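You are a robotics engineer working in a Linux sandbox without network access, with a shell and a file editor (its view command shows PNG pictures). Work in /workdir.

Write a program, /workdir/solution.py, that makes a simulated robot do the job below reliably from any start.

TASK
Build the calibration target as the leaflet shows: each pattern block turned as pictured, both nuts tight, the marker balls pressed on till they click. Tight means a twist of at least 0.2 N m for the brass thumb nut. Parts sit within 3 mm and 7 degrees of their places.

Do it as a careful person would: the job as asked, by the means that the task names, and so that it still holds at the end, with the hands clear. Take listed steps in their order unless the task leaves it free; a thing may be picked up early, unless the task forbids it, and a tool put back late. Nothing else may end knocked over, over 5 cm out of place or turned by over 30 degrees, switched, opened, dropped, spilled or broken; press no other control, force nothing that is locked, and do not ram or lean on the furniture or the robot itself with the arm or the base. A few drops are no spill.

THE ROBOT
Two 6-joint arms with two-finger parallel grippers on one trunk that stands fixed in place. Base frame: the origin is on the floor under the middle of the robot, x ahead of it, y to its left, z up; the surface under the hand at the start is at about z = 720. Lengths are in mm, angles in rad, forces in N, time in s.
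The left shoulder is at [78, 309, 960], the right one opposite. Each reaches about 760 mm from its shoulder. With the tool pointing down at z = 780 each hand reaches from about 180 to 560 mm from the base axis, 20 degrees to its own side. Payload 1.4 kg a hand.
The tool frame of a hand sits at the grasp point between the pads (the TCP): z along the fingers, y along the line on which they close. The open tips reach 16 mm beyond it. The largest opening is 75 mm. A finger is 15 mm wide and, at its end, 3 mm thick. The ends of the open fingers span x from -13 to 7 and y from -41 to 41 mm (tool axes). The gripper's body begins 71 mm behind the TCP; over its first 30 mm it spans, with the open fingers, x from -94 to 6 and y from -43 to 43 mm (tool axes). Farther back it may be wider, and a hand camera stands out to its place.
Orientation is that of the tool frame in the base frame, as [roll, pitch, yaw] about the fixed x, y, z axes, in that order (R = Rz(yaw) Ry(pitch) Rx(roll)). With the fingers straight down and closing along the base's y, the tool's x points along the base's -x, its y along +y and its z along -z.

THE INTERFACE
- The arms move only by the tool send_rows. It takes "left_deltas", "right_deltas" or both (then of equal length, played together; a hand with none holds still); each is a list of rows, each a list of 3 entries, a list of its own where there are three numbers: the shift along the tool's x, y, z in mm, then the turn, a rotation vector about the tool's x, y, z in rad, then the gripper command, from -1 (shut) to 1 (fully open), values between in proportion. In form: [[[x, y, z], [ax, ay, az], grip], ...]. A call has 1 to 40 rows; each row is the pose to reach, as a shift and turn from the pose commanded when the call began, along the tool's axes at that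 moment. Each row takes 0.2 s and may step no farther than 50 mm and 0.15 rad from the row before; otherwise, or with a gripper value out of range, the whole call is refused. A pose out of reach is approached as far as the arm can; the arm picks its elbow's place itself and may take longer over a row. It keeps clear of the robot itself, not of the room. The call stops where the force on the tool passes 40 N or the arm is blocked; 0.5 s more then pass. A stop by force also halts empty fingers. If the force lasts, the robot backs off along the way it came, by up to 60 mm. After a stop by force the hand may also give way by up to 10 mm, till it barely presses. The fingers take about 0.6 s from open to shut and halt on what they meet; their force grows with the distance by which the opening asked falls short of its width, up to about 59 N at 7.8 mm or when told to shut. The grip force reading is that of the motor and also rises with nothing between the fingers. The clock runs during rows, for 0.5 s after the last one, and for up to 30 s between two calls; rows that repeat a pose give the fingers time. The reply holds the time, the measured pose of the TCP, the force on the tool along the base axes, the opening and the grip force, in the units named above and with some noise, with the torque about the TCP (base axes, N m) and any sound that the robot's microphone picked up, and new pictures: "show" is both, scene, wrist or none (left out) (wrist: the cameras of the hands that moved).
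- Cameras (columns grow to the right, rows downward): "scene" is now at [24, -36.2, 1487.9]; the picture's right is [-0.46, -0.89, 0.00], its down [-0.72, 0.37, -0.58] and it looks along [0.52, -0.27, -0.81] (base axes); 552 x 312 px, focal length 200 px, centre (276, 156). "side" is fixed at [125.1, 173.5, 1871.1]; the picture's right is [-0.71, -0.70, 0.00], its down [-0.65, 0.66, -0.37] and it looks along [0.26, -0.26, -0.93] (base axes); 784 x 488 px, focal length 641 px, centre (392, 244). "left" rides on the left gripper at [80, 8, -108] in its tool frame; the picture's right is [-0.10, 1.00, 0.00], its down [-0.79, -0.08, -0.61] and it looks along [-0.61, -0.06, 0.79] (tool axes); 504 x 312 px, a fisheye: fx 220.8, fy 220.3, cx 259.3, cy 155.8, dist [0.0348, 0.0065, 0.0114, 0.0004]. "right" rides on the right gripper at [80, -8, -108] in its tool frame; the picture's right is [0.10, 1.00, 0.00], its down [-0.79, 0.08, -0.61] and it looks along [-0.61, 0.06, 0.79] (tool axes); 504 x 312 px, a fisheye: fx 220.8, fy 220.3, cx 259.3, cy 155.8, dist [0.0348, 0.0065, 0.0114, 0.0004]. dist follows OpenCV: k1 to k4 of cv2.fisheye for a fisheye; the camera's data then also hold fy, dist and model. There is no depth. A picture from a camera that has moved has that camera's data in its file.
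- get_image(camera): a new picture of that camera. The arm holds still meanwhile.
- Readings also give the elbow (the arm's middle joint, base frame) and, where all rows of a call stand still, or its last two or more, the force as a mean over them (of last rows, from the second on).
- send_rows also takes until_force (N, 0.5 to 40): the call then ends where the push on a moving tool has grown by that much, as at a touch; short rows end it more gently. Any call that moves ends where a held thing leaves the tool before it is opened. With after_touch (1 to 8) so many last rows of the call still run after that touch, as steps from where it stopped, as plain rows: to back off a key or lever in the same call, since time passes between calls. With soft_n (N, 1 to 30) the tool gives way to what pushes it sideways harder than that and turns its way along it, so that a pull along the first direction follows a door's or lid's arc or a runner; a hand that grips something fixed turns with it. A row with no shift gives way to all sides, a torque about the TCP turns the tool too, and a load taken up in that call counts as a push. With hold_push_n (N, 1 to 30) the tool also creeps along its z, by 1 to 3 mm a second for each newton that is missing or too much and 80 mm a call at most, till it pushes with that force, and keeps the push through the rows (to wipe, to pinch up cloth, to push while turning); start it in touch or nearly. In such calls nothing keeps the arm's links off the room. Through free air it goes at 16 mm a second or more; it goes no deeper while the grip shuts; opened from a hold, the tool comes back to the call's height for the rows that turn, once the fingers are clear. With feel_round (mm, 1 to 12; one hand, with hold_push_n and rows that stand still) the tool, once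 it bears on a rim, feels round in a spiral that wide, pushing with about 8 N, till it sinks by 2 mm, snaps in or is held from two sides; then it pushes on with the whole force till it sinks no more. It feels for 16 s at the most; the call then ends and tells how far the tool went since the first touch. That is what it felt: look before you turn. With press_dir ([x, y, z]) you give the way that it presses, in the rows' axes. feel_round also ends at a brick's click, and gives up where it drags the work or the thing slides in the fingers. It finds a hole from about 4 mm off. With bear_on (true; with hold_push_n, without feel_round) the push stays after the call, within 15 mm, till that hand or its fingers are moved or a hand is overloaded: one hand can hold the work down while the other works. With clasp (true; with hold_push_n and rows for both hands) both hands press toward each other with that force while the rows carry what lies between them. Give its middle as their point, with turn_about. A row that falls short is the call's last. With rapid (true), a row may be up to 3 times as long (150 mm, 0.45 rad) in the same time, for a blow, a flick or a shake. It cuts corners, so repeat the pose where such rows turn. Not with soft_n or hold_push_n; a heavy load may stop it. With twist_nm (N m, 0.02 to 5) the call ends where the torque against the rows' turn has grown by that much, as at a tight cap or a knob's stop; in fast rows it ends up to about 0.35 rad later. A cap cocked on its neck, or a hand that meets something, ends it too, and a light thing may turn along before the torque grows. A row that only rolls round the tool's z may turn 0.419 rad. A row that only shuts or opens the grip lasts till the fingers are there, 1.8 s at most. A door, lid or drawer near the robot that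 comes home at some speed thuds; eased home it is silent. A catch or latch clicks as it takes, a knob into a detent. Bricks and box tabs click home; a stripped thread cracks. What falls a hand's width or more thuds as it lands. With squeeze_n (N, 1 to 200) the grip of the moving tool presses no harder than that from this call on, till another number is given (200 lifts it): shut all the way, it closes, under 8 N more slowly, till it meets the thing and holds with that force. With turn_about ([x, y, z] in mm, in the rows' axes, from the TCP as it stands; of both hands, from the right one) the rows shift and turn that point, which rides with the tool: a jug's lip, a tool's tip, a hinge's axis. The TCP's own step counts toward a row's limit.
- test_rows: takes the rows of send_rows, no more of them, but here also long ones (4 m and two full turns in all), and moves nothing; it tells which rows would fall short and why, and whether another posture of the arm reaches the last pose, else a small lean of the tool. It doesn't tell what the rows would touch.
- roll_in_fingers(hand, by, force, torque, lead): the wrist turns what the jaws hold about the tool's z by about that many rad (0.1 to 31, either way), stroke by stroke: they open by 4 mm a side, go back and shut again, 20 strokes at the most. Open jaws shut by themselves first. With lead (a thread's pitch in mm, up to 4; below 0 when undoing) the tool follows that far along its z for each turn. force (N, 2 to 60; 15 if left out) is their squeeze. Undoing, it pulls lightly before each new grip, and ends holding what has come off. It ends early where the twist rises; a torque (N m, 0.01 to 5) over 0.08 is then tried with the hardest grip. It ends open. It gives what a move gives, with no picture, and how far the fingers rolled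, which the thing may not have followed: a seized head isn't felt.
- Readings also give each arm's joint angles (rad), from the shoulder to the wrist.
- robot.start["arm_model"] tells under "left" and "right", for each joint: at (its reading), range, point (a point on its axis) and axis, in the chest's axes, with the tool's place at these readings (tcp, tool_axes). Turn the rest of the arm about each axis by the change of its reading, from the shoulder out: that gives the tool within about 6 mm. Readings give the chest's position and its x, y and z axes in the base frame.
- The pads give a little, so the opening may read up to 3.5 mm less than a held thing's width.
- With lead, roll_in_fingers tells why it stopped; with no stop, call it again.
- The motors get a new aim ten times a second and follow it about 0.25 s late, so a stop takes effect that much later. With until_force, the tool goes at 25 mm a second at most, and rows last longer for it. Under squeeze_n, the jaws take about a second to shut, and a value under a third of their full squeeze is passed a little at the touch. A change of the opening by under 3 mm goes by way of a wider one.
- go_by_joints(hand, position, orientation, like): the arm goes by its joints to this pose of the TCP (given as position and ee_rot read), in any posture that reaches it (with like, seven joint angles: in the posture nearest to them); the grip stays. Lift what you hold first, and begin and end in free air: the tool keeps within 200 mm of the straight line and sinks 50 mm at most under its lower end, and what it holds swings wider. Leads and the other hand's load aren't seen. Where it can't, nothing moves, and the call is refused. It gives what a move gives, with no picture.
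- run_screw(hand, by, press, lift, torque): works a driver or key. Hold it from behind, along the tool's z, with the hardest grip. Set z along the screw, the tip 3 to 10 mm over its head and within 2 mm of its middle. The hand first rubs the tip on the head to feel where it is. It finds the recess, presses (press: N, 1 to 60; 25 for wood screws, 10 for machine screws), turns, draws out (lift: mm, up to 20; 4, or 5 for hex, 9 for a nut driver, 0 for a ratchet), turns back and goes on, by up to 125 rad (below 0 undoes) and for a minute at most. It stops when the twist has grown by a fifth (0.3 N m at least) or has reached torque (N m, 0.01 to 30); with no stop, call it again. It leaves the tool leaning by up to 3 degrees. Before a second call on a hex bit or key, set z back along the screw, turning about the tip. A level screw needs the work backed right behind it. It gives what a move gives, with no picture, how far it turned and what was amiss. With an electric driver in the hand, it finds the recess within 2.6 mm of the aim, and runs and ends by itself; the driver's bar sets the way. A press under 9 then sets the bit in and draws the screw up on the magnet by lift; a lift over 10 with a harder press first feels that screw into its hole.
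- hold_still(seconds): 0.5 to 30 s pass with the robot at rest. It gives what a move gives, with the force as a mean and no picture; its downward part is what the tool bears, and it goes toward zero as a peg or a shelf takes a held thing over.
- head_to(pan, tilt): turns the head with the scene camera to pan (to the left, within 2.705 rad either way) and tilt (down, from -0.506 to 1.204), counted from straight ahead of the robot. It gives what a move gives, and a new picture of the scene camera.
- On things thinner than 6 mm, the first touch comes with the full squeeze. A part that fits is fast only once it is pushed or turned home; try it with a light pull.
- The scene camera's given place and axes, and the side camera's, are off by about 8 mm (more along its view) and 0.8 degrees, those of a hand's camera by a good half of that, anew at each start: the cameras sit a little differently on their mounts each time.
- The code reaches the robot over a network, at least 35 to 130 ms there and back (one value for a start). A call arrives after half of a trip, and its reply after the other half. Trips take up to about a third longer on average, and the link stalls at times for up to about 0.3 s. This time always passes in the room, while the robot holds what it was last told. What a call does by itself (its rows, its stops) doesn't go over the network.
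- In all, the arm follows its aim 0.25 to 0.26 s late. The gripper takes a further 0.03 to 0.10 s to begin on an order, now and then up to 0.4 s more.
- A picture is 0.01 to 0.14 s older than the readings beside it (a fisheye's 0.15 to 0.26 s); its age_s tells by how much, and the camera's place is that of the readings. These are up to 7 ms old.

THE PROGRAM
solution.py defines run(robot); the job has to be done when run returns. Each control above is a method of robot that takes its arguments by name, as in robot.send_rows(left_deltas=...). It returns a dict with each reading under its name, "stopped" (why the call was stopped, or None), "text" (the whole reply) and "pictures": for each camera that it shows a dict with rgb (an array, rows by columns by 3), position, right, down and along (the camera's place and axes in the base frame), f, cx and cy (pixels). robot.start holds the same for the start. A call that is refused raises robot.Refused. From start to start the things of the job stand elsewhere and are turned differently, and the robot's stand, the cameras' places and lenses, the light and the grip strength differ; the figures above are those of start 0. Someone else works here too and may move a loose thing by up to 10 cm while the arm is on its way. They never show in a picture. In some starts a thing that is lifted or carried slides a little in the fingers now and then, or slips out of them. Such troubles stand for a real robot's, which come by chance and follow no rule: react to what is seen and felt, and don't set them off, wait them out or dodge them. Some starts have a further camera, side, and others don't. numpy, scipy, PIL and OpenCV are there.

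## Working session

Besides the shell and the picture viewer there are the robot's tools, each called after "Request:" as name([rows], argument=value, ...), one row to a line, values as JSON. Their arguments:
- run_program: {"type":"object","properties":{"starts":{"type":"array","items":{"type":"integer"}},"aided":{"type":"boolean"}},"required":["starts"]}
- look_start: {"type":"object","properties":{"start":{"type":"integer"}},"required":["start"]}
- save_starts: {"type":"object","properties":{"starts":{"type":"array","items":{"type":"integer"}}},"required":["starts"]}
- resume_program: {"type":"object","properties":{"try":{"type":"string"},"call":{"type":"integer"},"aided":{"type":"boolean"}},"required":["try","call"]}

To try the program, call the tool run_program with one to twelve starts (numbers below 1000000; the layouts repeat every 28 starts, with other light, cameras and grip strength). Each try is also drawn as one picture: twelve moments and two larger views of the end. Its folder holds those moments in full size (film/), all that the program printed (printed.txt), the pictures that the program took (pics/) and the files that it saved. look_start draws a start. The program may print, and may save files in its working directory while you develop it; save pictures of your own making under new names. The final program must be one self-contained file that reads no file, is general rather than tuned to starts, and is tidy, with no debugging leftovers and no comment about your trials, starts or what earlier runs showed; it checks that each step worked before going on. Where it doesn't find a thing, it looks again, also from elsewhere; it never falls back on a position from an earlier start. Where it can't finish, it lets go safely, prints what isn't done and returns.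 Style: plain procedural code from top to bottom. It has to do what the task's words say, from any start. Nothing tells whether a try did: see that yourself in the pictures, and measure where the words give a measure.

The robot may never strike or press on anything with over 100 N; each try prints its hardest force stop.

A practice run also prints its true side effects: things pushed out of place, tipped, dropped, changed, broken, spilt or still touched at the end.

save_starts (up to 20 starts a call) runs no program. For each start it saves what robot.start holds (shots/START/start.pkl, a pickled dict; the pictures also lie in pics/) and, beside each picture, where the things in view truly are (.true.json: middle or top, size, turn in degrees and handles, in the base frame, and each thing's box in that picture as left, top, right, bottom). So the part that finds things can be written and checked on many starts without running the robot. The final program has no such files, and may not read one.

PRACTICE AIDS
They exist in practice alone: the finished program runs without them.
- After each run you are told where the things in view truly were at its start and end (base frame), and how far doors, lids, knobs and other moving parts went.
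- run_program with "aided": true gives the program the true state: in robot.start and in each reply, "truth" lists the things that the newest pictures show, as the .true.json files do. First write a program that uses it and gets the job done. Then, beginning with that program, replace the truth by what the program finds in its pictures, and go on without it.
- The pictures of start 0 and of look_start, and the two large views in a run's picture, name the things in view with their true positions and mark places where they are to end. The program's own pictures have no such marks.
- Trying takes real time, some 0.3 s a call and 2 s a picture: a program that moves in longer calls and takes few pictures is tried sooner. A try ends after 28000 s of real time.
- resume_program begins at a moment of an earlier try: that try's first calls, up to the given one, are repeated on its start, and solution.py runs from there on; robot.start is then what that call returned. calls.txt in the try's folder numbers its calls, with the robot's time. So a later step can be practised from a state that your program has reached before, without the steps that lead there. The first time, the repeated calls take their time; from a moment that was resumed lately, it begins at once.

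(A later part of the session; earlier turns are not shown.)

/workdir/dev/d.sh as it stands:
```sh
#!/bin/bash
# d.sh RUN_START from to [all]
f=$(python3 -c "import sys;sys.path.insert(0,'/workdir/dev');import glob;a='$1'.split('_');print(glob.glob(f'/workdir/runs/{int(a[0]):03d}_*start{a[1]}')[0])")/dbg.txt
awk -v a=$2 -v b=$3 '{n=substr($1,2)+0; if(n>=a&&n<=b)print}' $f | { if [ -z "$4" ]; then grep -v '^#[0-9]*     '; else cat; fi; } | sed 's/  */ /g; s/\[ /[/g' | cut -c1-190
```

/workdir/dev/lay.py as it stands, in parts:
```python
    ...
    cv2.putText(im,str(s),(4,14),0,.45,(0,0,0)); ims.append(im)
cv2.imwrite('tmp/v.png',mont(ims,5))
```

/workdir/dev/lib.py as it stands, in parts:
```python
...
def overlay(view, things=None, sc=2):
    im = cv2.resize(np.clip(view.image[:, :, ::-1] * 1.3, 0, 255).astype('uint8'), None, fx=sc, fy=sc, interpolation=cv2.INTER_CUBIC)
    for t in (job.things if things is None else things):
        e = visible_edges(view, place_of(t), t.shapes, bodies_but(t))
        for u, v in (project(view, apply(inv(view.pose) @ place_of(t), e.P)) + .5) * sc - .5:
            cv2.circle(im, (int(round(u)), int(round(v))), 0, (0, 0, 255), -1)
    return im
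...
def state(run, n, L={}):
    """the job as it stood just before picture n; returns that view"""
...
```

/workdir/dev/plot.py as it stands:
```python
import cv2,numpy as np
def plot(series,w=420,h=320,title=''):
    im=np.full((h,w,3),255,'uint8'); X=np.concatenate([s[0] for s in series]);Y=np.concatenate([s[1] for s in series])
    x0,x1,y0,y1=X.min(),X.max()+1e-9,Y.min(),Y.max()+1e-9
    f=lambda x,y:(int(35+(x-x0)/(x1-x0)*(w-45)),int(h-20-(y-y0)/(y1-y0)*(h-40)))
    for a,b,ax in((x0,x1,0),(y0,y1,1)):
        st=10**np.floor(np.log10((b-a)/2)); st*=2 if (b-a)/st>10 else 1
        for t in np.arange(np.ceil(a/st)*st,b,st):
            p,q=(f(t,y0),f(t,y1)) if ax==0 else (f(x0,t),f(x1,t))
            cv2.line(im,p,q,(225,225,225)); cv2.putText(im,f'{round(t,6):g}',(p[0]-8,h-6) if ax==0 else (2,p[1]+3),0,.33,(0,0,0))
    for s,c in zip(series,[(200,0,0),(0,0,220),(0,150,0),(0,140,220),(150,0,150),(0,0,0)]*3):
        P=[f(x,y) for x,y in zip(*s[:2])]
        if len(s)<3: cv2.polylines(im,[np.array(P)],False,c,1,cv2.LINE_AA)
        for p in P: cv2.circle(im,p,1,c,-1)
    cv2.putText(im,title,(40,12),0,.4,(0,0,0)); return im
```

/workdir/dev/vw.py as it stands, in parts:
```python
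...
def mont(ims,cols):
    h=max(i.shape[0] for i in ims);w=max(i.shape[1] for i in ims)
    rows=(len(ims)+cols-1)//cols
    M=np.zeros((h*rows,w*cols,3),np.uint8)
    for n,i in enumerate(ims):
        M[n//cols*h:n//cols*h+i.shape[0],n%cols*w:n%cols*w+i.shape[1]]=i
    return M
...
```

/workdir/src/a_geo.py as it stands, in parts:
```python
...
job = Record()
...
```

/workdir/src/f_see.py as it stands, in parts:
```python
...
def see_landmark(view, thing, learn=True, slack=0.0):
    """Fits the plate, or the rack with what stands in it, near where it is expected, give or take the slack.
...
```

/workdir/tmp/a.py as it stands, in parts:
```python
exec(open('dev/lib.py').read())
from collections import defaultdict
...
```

```bash
cd /workdir; export OMP_NUM_THREADS=1 OPENBLAS_NUM_THREADS=1; f() { dev/d.sh $1 $2 $3 a | grep -v 'rack\|plate' | sed 's/\. / /g; s/\.\]/]/g' | cut -c1-${4:-70}; }; f 27_25 0 40 | grep 'search'; f 27_25 595 667 | grep 'MOVE\|search\|level'; cat > dev/ov.py <<'E'
"""ov.py scale cols RUN_START:n ... -> tmp/v.png (views with the believed edges)"""
exec(open('dev/lib.py').read())
ims=[]
for a in sys.argv[3:]:
    run,n=a.split(':'); v=state(run,int(n))
    for t in (job.rack,job.plate): see_landmark(v,t,False)
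    im=overlay(v,[t for t in job.things if t.local is not None],float(sys.argv[1])); cv2.putText(im,a,(4,14),0,.5,(0,255,255)); ims.append(im[:int(len(im)*.78)])
cv2.imwrite('tmp/v.png',mont(ims,int(sys.argv[2])))
E
python3 dev/ov.py 1.2 2 27_25:664 27_25:675 27_25:603 27_8:806
```

```text
#36 search bar white [0.31, 0.18, 0.18] [393.3 66.9 720 0 0 163.3]
#36 search block green [0.43] [532.7 -191.3 720 0 0 26 ]
#36 search block orange [0.29, 0.05] [545.2 -306.8 720 0 0 58.9]
#36 search block purple [0.39] [380.5 -97.5 720 -0 -0 -117.7]
#36 search block yellow [0.37] [675.2 -147.3 720 0 0 25.8]
#36 search block white [0.38] [454 -338.9 720 -0 -0 -109.4]
#36 search level lime [0.6] [675.8 -250.2 720 0 0 0 ]
#36 search nut brass [0.58, 0.61] [462.7 -115.6 720 0 0 0 ]
#36 search nut brass [0.58] [437.7 -258.4 720 0 0 -0 ]
#596 level 1.00/67 [-7.8 -4.4 -2.3 -0 -0.1 -0 ]
#603 search block yellow [] []
#610 search block yellow [] []
#632 search block yellow [0.3] [578.6 -227.7 720 0 0 45.1]
#632 MOVE block yellow right 0.24 tilt 25 [578.6 -227.7 45.1] -> [381.
#634 level 1.00/53 [-8.1 -6.4 -1.3 0 -0 0 ]
#660 MOVE level lime right 0.87 tilt 41 [675.8 -250.2 0 ] -> [504.1 -9
#662 level 1.00/73 [-8.6 -8.4 -2.2 0 -0.1 0 ]
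#662 level 1.00/74 [-0.4 -0 -1.8 0 -0.1 0 ]
#664 level 0.98/80 [-1.1 0.1 -2.8 -0 -0.1 0 ]
#666 level 0.72/63 [-3.5 0.7 -2.6 -0 -0 0 ]
```

View /workdir/tmp/v.png

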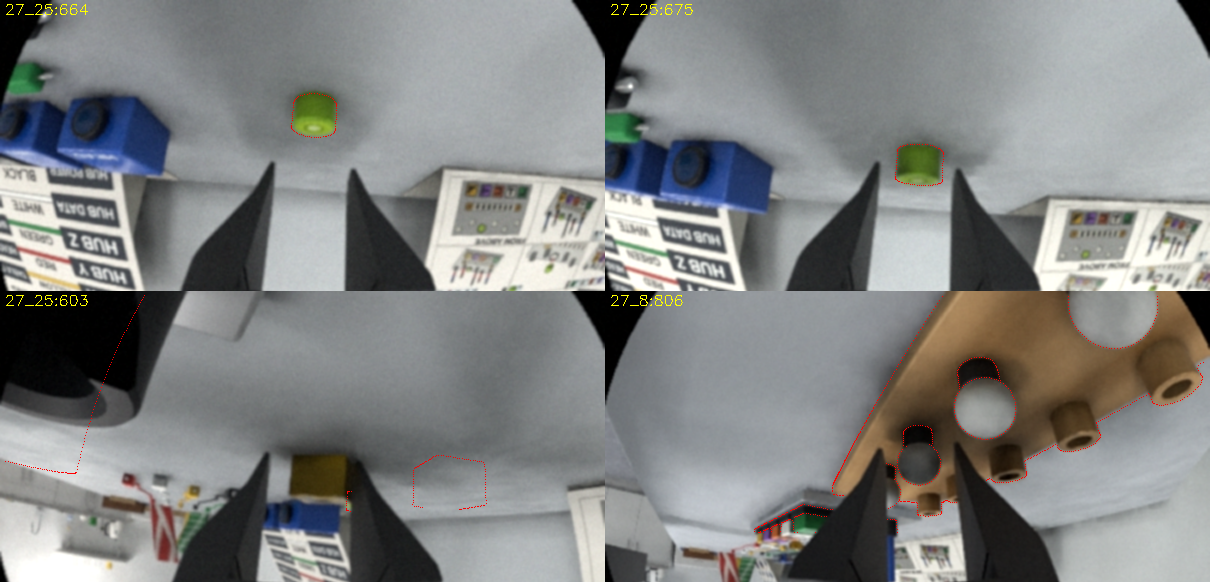

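```bash
cd /workdir && wc -l src/*.py && cat src/a_geo.py src/c_kit.py
```

```text
  170 src/a_geo.py
  121 src/b_shapes.py
   91 src/c_kit.py
  152 src/d_vis.py
  152 src/e_arm.py
  116 src/f_see.py
  107 src/g_find.py
  306 src/h_plan.py
  111 src/i_survey.py
  434 src/j_do.py
 1760 total
"""Builds the calibration target with two soft arms, guided by the cameras on their hands.

Lengths are in mm and angles in rad. A pose is a 4 x 4 matrix in the base frame; a thing's
frame lies in the middle of its underside.
"""
from functools import cache
from itertools import combinations, islice, product
from types import SimpleNamespace as Record

import cv2
import numpy as np
from scipy.linalg import block_diag
from scipy.optimize import linear_sum_assignment
from scipy.spatial import ConvexHull
from scipy.spatial.transform import Rotation

TABLE = 720.0
SIDE = {"left": 1.0, "right": -1.0}
X, Y, Z = np.eye(3)
job = Record()


class Setback(Exception):
    """A step didn't work and has to be begun again."""


def must(worked, what):
    if not worked:
        raise Setback(what)


# ---------------------------------------------------------------- poses

def rx(a):
    c, s = np.cos(a), np.sin(a)
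    return np.array([[1, 0, 0], [0, c, -s], [0, s, c]])


def ry(a):
    c, s = np.cos(a), np.sin(a)
    return np.array([[c, 0, s], [0, 1, 0], [-s, 0, c]])


def rz(a):
    c, s = np.cos(a), np.sin(a)
    return np.array([[c, -s, 0], [s, c, 0], [0, 0, 1]])


def pose(R, p=(0, 0, 0)):
    T = np.eye(4)
    T[:3, :3] = R
    T[:3, 3] = p
    return T


def shift(p):
    return pose(np.eye(3), p)


def on_table(x, y, yaw):
    return pose(rz(yaw), [x, y, TABLE])


def inv(T):
    return pose(T[:3, :3].T, -T[:3, :3].T @ T[:3, 3])


def apply(T, P):
    return np.asarray(P, float) @ T[:3, :3].T + T[:3, 3]


def twist(v):
    return pose(cv2.Rodrigues(np.array(v[3:], float))[0], v[:3])


def untwist(T):
    return np.r_[T[:3, 3], Rotation.from_matrix(T[:3, :3]).as_rotvec()]


def yaw_of(T):
    return np.arctan2(T[1, 0] - T[0, 1], T[0, 0] + T[1, 1])


def settled(T):
    return on_table(*T[:2, 3], yaw_of(T))


def lean_of(T):
    return np.arccos(np.clip(T[2, 2], -1, 1))


def wrap(a):
    return (a + np.pi) % (2 * np.pi) - np.pi


def norm(v):
    return np.linalg.norm(v, axis=-1)


def turned_about(p, a):
    return shift(p) @ pose(rz(a)) @ shift(-p)


def slopes(f, x, step=1e-4):
    """Jacobian of f at x."""
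    base = f(x)
    return np.array([(f(x + step * e) - base) / step for e in np.eye(len(x))]).T


def spread_about(F, T, sizes):
    """The covariance, in the frame T, of independent shifts and turns along the axes of the frame F."""
    G = slopes(lambda v: untwist(inv(T) @ F @ twist(v) @ inv(F) @ T), np.zeros(6)) * sizes
    return G @ G.T


# ---------------------------------------------------------------- the arms' geometry

UPPER_ARM, FOREARM, WRIST = 264.0, np.hypot(245.0, 60.0), 74.0
FOREARM_BEND = np.arctan2(60.0, 245.0)
WRIST_TO_TOOL = np.array([44.0, 0, 166.3])
JOINT_LOW = np.array([-2.55, -1.536, 0.24, -1.536, -1.536, -2.059])
JOINT_HIGH = np.array([2.55, 2.059, 3.054, 1.536, 1.536, 2.059])
DOWN = np.diag([-1.0, 1.0, -1.0])


def shoulder(hand):
    return np.array([60.0, 300 * SIDE[hand], 960.0])


def forward(hand, q):
    pitch, fore = q[1] + q[2] + q[3], q[1] + q[2] - FOREARM_BEND
    out = 20 + UPPER_ARM * np.sin(q[1]) + FOREARM * np.sin(fore) + WRIST * np.sin(pitch)
    up = UPPER_ARM * np.cos(q[1]) + FOREARM * np.cos(fore) + WRIST * np.cos(pitch)
    R = rz(q[0]) @ ry(pitch - np.pi) @ rx(q[4]) @ rz(q[5]) @ DOWN
    return pose(R, shoulder(hand) + rz(q[0]) @ [out, 0, up] + R @ WRIST_TO_TOOL)


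def backward(hand, T):
    """Joint angles for a tool pose; out of reach, the elbow comes out straight."""
    R = T[:3, :3]
    w = T[:3, 3] - R @ WRIST_TO_TOOL - shoulder(hand)
    swing = np.arctan2(w[1], w[0])
    M = rz(-swing) @ R @ DOWN
    lean = np.arctan2(M[0, 2], M[2, 2])
    out, up = np.hypot(w[0], w[1]) - 20 + WRIST * np.sin(lean), w[2] + WRIST * np.cos(lean)
    bend = np.arccos(np.clip((out ** 2 + up ** 2 - UPPER_ARM ** 2 - FOREARM ** 2) / (2 * UPPER_ARM * FOREARM), -1, 1))
    upper = np.arctan2(out, up) - np.arctan2(FOREARM * np.sin(bend), UPPER_ARM + FOREARM * np.cos(bend))
    elbow = bend + FOREARM_BEND
    return np.array([swing, upper, elbow, lean + np.pi - upper - elbow,
                     -np.arcsin(np.clip(M[1, 2], -1, 1)), np.arctan2(M[1, 0], M[1, 1])])


def room_to_move(q):
    """How far (rad) a posture is from the joints' ends and from a straight elbow."""
    return min((q - JOINT_LOW).min(), (JOINT_HIGH - q).min(), (q[2] - FOREARM_BEND) / 4)


def tool_pose(p, heading, tilt):
    """The tool at p, its fingers tilted from straight down toward the heading."""
    return pose(rz(heading) @ ry(-tilt) @ DOWN, p)


def heading_of(tool):
    return np.arctan2(-tool[0, 1], tool[1, 1])


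def bearing(hand, p):
    return np.arctan2(p[1] - shoulder(hand)[1], p[0] - shoulder(hand)[0])


# ---------------------------------------------------------------- the kit, as the leaflet shows it

DECK = 14.0
PATTERNS = {"green": "111100100", "white": "010010111", "orange": "111100111",
            "purple": "001111001", "yellow": "001011111"}
POCKETS = [(-58.0, 92.0 - 46 * k) for k in range(5)]
SOCKETS = [("blue", 44.0, 104.0), ("red", 66.0, 60.0), ("black", 46.0, 16.0),
           ("red", 42.0, -66.0), ("blue", 66.0, -106.0)]
RING = (62.0, -28.0)
STUDS = [(-8.0, 88.0), (-8.0, -88.0)]
STUD_TOP = 40.0
SHAFT = {"black": 105.0, "blue": 80.0, "red": 55.0}
PIN = 7.0
RACK_PITCH, RACK_ROW, RACK_TOP = 53.0, 32.0, 10.0

# width: across the grip; grip: the height at which it is held; sides: ways to grip it, seen from above;
# alike: turns in which it looks the same; lever: how far out a wrong turn tells;
# rim: how far above its seat it enters; rest: how far above its seat it comes to rest by itself.
KINDS = {
    "bar": Record(width=22.0, grip=11.5, sides=2, alike=2, lever=88.0, rim=26.0, rest=0.0),
    "nut": Record(width=24.5, grip=13.0, sides=24, alike=24, lever=0.0, rim=12.0, rest=5.0),
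    "block": Record(width=31.5, grip=21.0, sides=4, alike=1, lever=16.0, rim=8.0, rest=0.0),
    "level": Record(width=25.5, grip=16.5, sides=24, alike=24, lever=0.0, rim=6.0, rest=0.0),
    "post": Record(width=12.0, grip=43.0, sides=24, alike=24, lever=0.0, rim=21.0, rest=0.0),
    "ball": Record(width=21.0, grip=18.0, sides=24, alike=24, lever=0.0, rim=7.0, rest=0.0),
}


def leaflet_steps():
    """Every part's seat on the plate, in the leaflet's order. Posts go in toward the rack, balls from low to high."""
    rack = apply(inv(place_of(job.plate)), place_of(job.rack)[:3, 3])
    far_first = sorted(SOCKETS, key=lambda socket: -norm(rack[:2] - socket[1:]))
    low_first = sorted(far_first, key=lambda socket: SHAFT[socket[0]])
    seats = [("bar", "white", STUDS[0][0], 0, 0)] + [("nut", "brass", x, y, 14) for x, y in STUDS]
    seats += [("block", colour, x, y, 0) for colour, (x, y) in zip(PATTERNS, POCKETS)] + [("level", "lime", *RING, 0)]
    seats += [("post", colour, x, y, 0) for colour, x, y in far_first]
    seats += [("ball", "pearl", x, y, SHAFT[colour]) for colour, x, y in low_first]
    return [Record(kind=kind, colour=colour, on=job.plate, local=shift([x, y, DECK + z]), part=None,
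                   filled=False, done=False)
            for kind, colour, x, y, z in seats]


def plate_shapes():
    shapes = [box("plate", 0, 0, 0, DECK, 170, 250), tube("black", *RING, DECK, DECK + 6, 34, 27.3)]
    for (x, y), s in product(POCKETS, (-18, 18)):
        shapes += [box("black", x + s, y, DECK, DECK + 8, 3, 39), box("black", x, y + s, DECK, DECK + 8, 33, 3)]
    shapes += [tube("black", x, y, DECK, DECK + 21, 21, 12.8) for _, x, y in SOCKETS]
    return shapes + [tube("plate", x, y, DECK, STUD_TOP, 6) for x, y in STUDS]


def rack_shapes():
    holders = [tube("wood", RACK_ROW, k * RACK_PITCH, RACK_TOP, RACK_TOP + 17, 23) for k in range(-2, 3)]
    return [box("wood", 0, 0, 0, RACK_TOP, 114, 260)] + holders


def part_shapes(kind, colour):
    if kind == "bar":
        stripes = [box("black", 0, 20 * k, 14, 14.2, 16, 10) for k in range(-3, 4)]
        holes = [tube("black", 0, y, 14, 14.02, 7.4) for _, y in STUDS]
        return [box(colour, 0, 0, 0, 14, 22, 204)] + stripes + holes
    if kind == "block":
        cells = [box("black", (1 - k // 3) * 7.8, (1 - k % 3) * 7.8, 24, 24.2, 7.81, 7.81)
                 for k in range(9) if PATTERNS[colour][k] == "1"]
        return [box(colour, 0, 0, 0, 24, 31.4, 31.4)] + cells
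    if kind == "nut":
        return [tube(colour, 0, 0, 4.7, 15, 24.5, 6), tube(colour, 0, 0, 0, 4.7, 14, 6)]
    if kind == "level":
        return [tube(colour, 0, 0, 0, 16, 25.5)]
    if kind == "post":
        return [tube(colour, 0, 0, 0, SHAFT[colour], 11.4), tube("plate", 0, 0, SHAFT[colour], SHAFT[colour] + PIN, 4.5)]
    return [sphere(colour, 0, 0, 18, 22), tube("black", 0, 0, 0, 10.5, 15.5)]


def finger_shapes(side):
    """One finger, in the tool's axes from the middle of its pad."""
    tip = [(-7.2, 0, 14.7), (-7.2, 2.6, 14.7), (4.7, 0, 17.5), (6, 0, 16.7), (6, 2.6, 16.7)]
    knuckle = [(6, 0, -10.6), (6, 7.5, -10.6), (-28.7, 0.8, -10.6), (-28.7, 7.5, -10.6)]
    root = [(6, 25.9, -55.5), (6, 2.5, -68), (6, 26, -68), (-77, 2.5, -68), (-77, 26, -68)]
    return [solid("black", np.array(corners) * [1, side, 1]) for corners in (tip + knuckle, knuckle + root)]


FINGERS = {side: finger_shapes(side) for side in (-1, 1)}
LEAFLET = [box("white", 250 + high / 4, 0, 0, high, 280, 420) for high in range(40, 321, 40)]
HAND = [box("black", -44, 0, -200, -71, 100, 86), box("black", 40, 0, -140, -112, 80, 24),
        box("black", 86, 0, -130, -99, 30, 40)]


def finger_bodies(T, gap):
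    return [(T @ shift(Y * side * gap / 2), shapes) for side, shapes in FINGERS.items()]
```

```bash
cd /workdir && cat src/b_shapes.py src/e_arm.py
```

```text
# ---------------------------------------------------------------- shapes

COLOURS = {
    "table": (125, 128, 130), "plate": (125, 128, 130), "black": (28, 28, 30), "steel": (190, 190, 195),
    "white": (190, 192, 192), "green": (25, 110, 60), "orange": (185, 90, 30), "purple": (115, 70, 165),
    "yellow": (175, 145, 25), "brass": (140, 105, 30), "lime": (125, 165, 35), "wood": (150, 110, 65),
    "red": (140, 30, 30), "blue": (30, 65, 145), "pearl": (175, 177, 177),
}
NAMES = list(COLOURS)
PALETTE = np.array(list(COLOURS.values()), float)
DRUM = np.array([rz(k * np.pi / 6) @ [1, 0, z] for k in range(12) for z in (-1, 1)]) / 2


def shape(kind, colour, centre, corners, **more):
    return Record(kind=kind, colour=NAMES.index(colour), centre=np.array(centre, float), corners=corners,
                  half=corners.max(0), radius=norm(corners).max(), **more)


def solid(colour, corners):
    """The convex body with these corners."""
    corners = np.array(corners, float)
    centre = (corners.min(0) + corners.max(0)) / 2
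    corners -= centre
    planes = np.unique(ConvexHull(corners).equations.round(7), axis=0)
    touch = (np.abs(corners @ planes[:, :3].T + planes[:, 3]) < 1e-3).astype(int)
    lines = corners[np.argwhere(np.triu(touch @ touch.T >= 2, 1))]
    if np.ptp(corners[:, 2]) < 1:
        lines = lines[lines[:, :, 2].min(1) > 0]
    return shape("solid", colour, centre, corners, planes=planes, lines=lines)


def box(colour, x, y, low, high, length, width):
    return solid(colour, list(product((x - length / 2, x + length / 2), (y - width / 2, y + width / 2), (low, high))))


def tube(colour, x, y, low, high, outer, inner=0.0):
    return shape("tube", colour, (x, y, (low + high) / 2), DRUM * [outer, outer, high - low], bore=inner / 2)


def sphere(colour, x, y, z, diameter):
    return shape("sphere", colour, (x, y, z), DRUM * diameter)


def corners_of(shapes):
    return np.concatenate([part.centre + part.corners for part in shapes])


def moved_shapes(shapes, by):
    return [Record(**{**vars(part), "centre": part.centre + by}) for part in shapes]


def hit(part, eye, d):
    """Distance along each ray to a shape; inf for a miss."""
    o, h = eye - part.centre, part.half
    if part.kind == "sphere":
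        b = d @ o
        q = b * b - o @ o + h[0] ** 2
        return np.where((q > 0) & (b < 0), -b - np.sqrt(np.abs(q)), np.inf)
    if part.kind == "solid":
        rate = d @ part.planes[:, :3].T + 1e-12
        t = -(part.planes[:, :3] @ o + part.planes[:, 3]) / rate
        near, far = np.where(rate < 0, t, -np.inf).max(1), np.where(rate > 0, t, np.inf).min(1)
        return np.where((near < far) & (near > 0), near, np.inf)
    flat, rise = d[:, 0] ** 2 + d[:, 1] ** 2 + 1e-12, d[:, 2] + 1e-12
    middle = -(d[:, :2] @ o[:2]) / flat
    q = middle ** 2 - (o[:2] @ o[:2] - h[0] ** 2) / flat
    near = np.maximum(middle - np.sqrt(np.abs(q)), -o[2] / rise - h[2] / np.abs(rise))
    far = np.minimum(middle + np.sqrt(np.abs(q)), -o[2] / rise + h[2] / np.abs(rise))
    bore = np.sqrt(np.maximum(q - (h[0] ** 2 - part.bore ** 2) / flat, 0))
    near = np.where(np.abs(near - middle) < bore, middle + bore, near)
    return np.where((q > 0) & (near < far) & (near > 0), near, np.inf)


def cast(camera, bodies, d):
    """Distance, colour and body that each of a camera's rays meets first. Bodies are pairs of pose and shapes."""
    depth, colour, owner = np.full(len(d), np.inf), np.zeros(len(d), int), np.full(len(d), -1)
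    for n, (T, shapes) in enumerate(bodies):
        local = inv(T) @ camera
        eye, ways = local[:3, 3], d @ local[:3, :3].T
        for part in shapes:
            to = part.centre - eye
            clear = to @ to - part.radius ** 2
            near = np.flatnonzero(ways @ to > np.sqrt(clear)) if clear > 0 else np.arange(len(d))
            if len(near):
                t = hit(part, eye, ways[near])
                first = t < depth[near]
                depth[near[first]], colour[near[first]], owner[near[first]] = t[first], part.colour, n
    return depth, colour, owner


def shape_edges(part, eye, focal):
    """Points about two pixels apart along a shape's edges and outlines, with their tangents."""
    o, h = eye - part.centre, part.half
    step = 2.0 * norm(o) / focal
    lines, circles = [], []
    if part.kind == "solid":
        lines = part.lines
    elif part.kind == "tube":
        circles = [(Z * z, X, Y, r) for z in (-h[2], h[2]) for r in (h[0], part.bore) if r > 0]
        spread = np.arccos(min(1.0, h[0] / max(np.hypot(o[0], o[1]), 1e-6)))
        rims = [rz(np.arctan2(o[1], o[0]) + s * spread) @ X * h[0] for s in (-1, 1)]
        lines = [(p - Z * h[2], p + Z * h[2]) for p in rims]
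    else:
        u = np.cross(o, [0.01, 0.02, 1.0])
        v = np.cross(o, u)
        share = h[0] ** 2 / (o @ o)
        circles = [(o * share, u / norm(u), v / norm(v), h[0] * np.sqrt(max(1 - share, 0)))]
    points, tangents = [], []
    for a, b in lines:
        length = np.sqrt((b - a) @ (b - a))
        n = int(length / step)
        points.append((a + b) / 2 + (np.arange(n) - (n - 1) / 2)[:, None] * (b - a) * (step / length))
        tangents.append(np.ones((n, 1)) * (b - a) / length)
    for middle, u, v, r in circles:
        n = max(8, int(2 * np.pi * r / step))
        a = np.arange(n)[:, None] * (2 * np.pi / n)
        points.append(middle + r * (np.cos(a) * u + np.sin(a) * v))
        tangents.append(np.cos(a) * v - np.sin(a) * u)
    return part.centre + np.concatenate(points), np.concatenate(tangents)


# ---------------------------------------------------------------- where the hands truly are

CAMERA_MOUNT = {"left": [80.2, 7.73, -107.3, -0.4965, -0.547, 1.6014],
                "right": [79.47, -8.01, -106.97, -0.5337, -0.4834, 1.4151]}
ARM_ERRORS = [0.015, 0.02, 0.03, 0.05, 0.05, 0.05, 0.02, 0.02, 0.03, 2, 2, 2, 0.01, 0.01, 0.01]
SLOT = {"left": slice(0, 15), "right": slice(15, 30), "plate": slice(30, 33), "rack": slice(33, 36)}
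ARM_BOARD = box("black", 0, 0, 850, 895, 360, 850)
JOINT_PLAY = np.array([0.004, 0.001, 0.001, 0.002, 0.003, 0.003])
JOINT_LAG = np.array([0.004, 0.011, 0.006, 0.005, 0.0055, 0.005])
JOINT_STIFFNESS = np.array([80e3, 80e3, 80e3, 10e3, 10e3, 10e3])


def true_pose(hand, q, errors):
    """The tool's pose at joint readings q, given the joints' offsets, their sag and the tool's own offset."""
    e = errors[SLOT[hand]]
    wrist = np.sin(q[1] + q[2] + q[3])
    elbow = np.sin(q[1] + q[2] - FOREARM_BEND) + 0.3 * wrist
    sag = np.r_[0, e[6:9] * [(elbow + 1.6 * np.sin(q[1])) / 2, elbow, wrist], 0, 0]
    return forward(hand, q + e[:6] + sag) @ twist(e[9:])


def joints_for(arm, T):
    """The joint readings at which the tool truly is at T."""
    goal = backward(arm.name, T)
    q = goal.copy()
    if room_to_move(goal) > 0:
        for _ in range(2):
            q += goal - backward(arm.name, true_pose(arm.name, q, job.errors))
    return q


def place_of(thing):
    return thing.local if thing.on is None else place_of(thing.on) @ thing.local


def put(thing, T, on=None):
    """Notes that a thing is at T and moves with what it is on."""
    thing.on, thing.local = on, T if on is None else inv(place_of(on)) @ T


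def take_readings(reply):
    job.reply = reply
    for arm in job.arms.values():
        R = Rotation.from_euler("xyz", reply[arm.name + "_ee_rot"]).as_matrix()
        arm.joints = backward(arm.name, pose(R, reply[arm.name + "_position"]))
        arm.local = true_pose(arm.name, arm.joints, job.errors)
        arm.gap = reply[arm.name + "_finger_gap"]


def listen(reply):
    job.sounds += str(reply.get("heard") or "")
    return reply


def set_up(robot):
    job.robot, job.things, job.keep_off = robot, [], [(np.eye(4), [ARM_BOARD])]
    job.seats, job.astray, job.sounds = [], [], ""
    job.errors, job.doubt = np.zeros(36), np.diag(np.r_[ARM_ERRORS, ARM_ERRORS, np.zeros(6)] ** 2)
    job.arms = {hand: Record(name=hand, on=None, mount=twist(CAMERA_MOUNT[hand]), opening=75.0,
                             load=None, parked=False, lead=np.zeros(6)) for hand in SIDE}
    take_readings(robot.start)
    for arm in job.arms.values():
        arm.command = forward(arm.name, arm.joints)


# ---------------------------------------------------------------- moving

def between(A, B, share):
    turn = untwist(inv(A) @ B)
    return A @ twist(turn * share)


def relax(arm):
    """After a call that ended early, makes sure that the commanded pose is the measured one."""
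    reply = job.reply
    arm.command = forward(arm.name, arm.joints)
    if "measured one" not in reply["text"]:
        try:
            take_readings(job.robot.go_by_joints(hand=arm.name, position=list(reply[arm.name + "_position"]),
                                                 orientation=list(reply[arm.name + "_ee_rot"]),
                                                 like=list(reply[arm.name + "_joint angles"])))
        except job.robot.Refused as why:
            print(why)
        dbg('RELAX', show(inv(arm.command) @ forward(arm.name, arm.joints)))


def send(arm, commands, **options):
    """Plays commanded poses as rows of a fifth of a second; too long a step is split up."""
    poses, last = [], arm.command
    for T in commands:
        step = untwist(inv(last) @ T)
        n = int(max(norm(step[:3]) / 48, norm(step[3:]) / 0.14)) + 1
        poses += [between(last, T, (k + 1) / n) for k in range(n)]
        last = T
    for first in range(0, len(poses), 40):
        steps = [untwist(inv(arm.command) @ T) for T in poses[first:first + 40]]
        rows = [[v[:3].tolist(), v[3:].tolist(), arm.opening / 37.5 - 1] for v in steps]
        take_readings(listen(job.robot.send_rows(**{arm.name + "_deltas": rows}, **options)))
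        arm.command = poses[first:first + 40][-1]
        if job.reply["stopped"] or "out of reach" in job.reply["text"]:
            relax(arm)
            return False
    return True


def follow(arm, postures, rest=3):
    """Runs through postures, leading each joint by the angle that its friction holds it back."""
    rows, anchor = [], arm.joints.copy()
    for q in postures:
        moved = np.abs(q - anchor) > 0.0007
        arm.lead = np.where(moved, np.sign(q - anchor), arm.lead)
        anchor = np.where(moved, q, anchor)
        rows.append(forward(arm.name, q + arm.lead * JOINT_LAG))
    return send(arm, rows + rows[-1:] * rest)


def line(arm, A, B, step):
    """Postures for a straight move, about a step apart."""
    way = untwist(inv(A) @ B)
    n = int(max(norm(way[:3]), 300 * norm(way[3:])) / step) + 1
    return [joints_for(arm, between(A, B, (k + 1) / n)) for k in range(n)]


def glide(arm, T, step=10.0, rest=3):
    must(follow(arm, line(arm, arm.local, T, step), rest), f"the {arm.name} hand was stopped")


def come_down(arm, T, k=1.0, pace=3.5):
    """Lowers the tool to T while it rights itself a little, so that each joint always arrives from the same side."""
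    lean = twist(np.r_[0, 0, 0, rz(bearing(arm.name, T[:3, 3])) @ [0.04 * k, 0.025 * k, 0]])
    above = pose((lean @ T)[:3, :3], T[:3, 3] + Z * 20)
    must(follow(arm, line(arm, arm.local, above, 6) + line(arm, above, T, pace)), f"the {arm.name} hand was stopped")


def nudge(arm, by, turn=0.0, stir=0.0):
    """A small shift and turn that keep the command's lead over the joints; with stir it circles on the way."""
    n = 16 if stir else int(norm(by) / 2) + 1
    commands = [shift(by * s + stir * np.sin(np.pi * s) * rz(4 * np.pi * s) @ X)
                @ turned_about(arm.command[:3, 3], turn * s) @ arm.command for s in np.arange(1, n + 1) / n]
    must(send(arm, commands + commands[-1:] * 3), f"the {arm.name} hand was stopped")


def ease(arm):
    """Stops pressing."""
    send(arm, [forward(arm.name, arm.joints)])


def set_fingers(arm, opening, **options):
    arm.opening = float(np.clip(opening, 0, 75))
    send(arm, [arm.command], **options)
```

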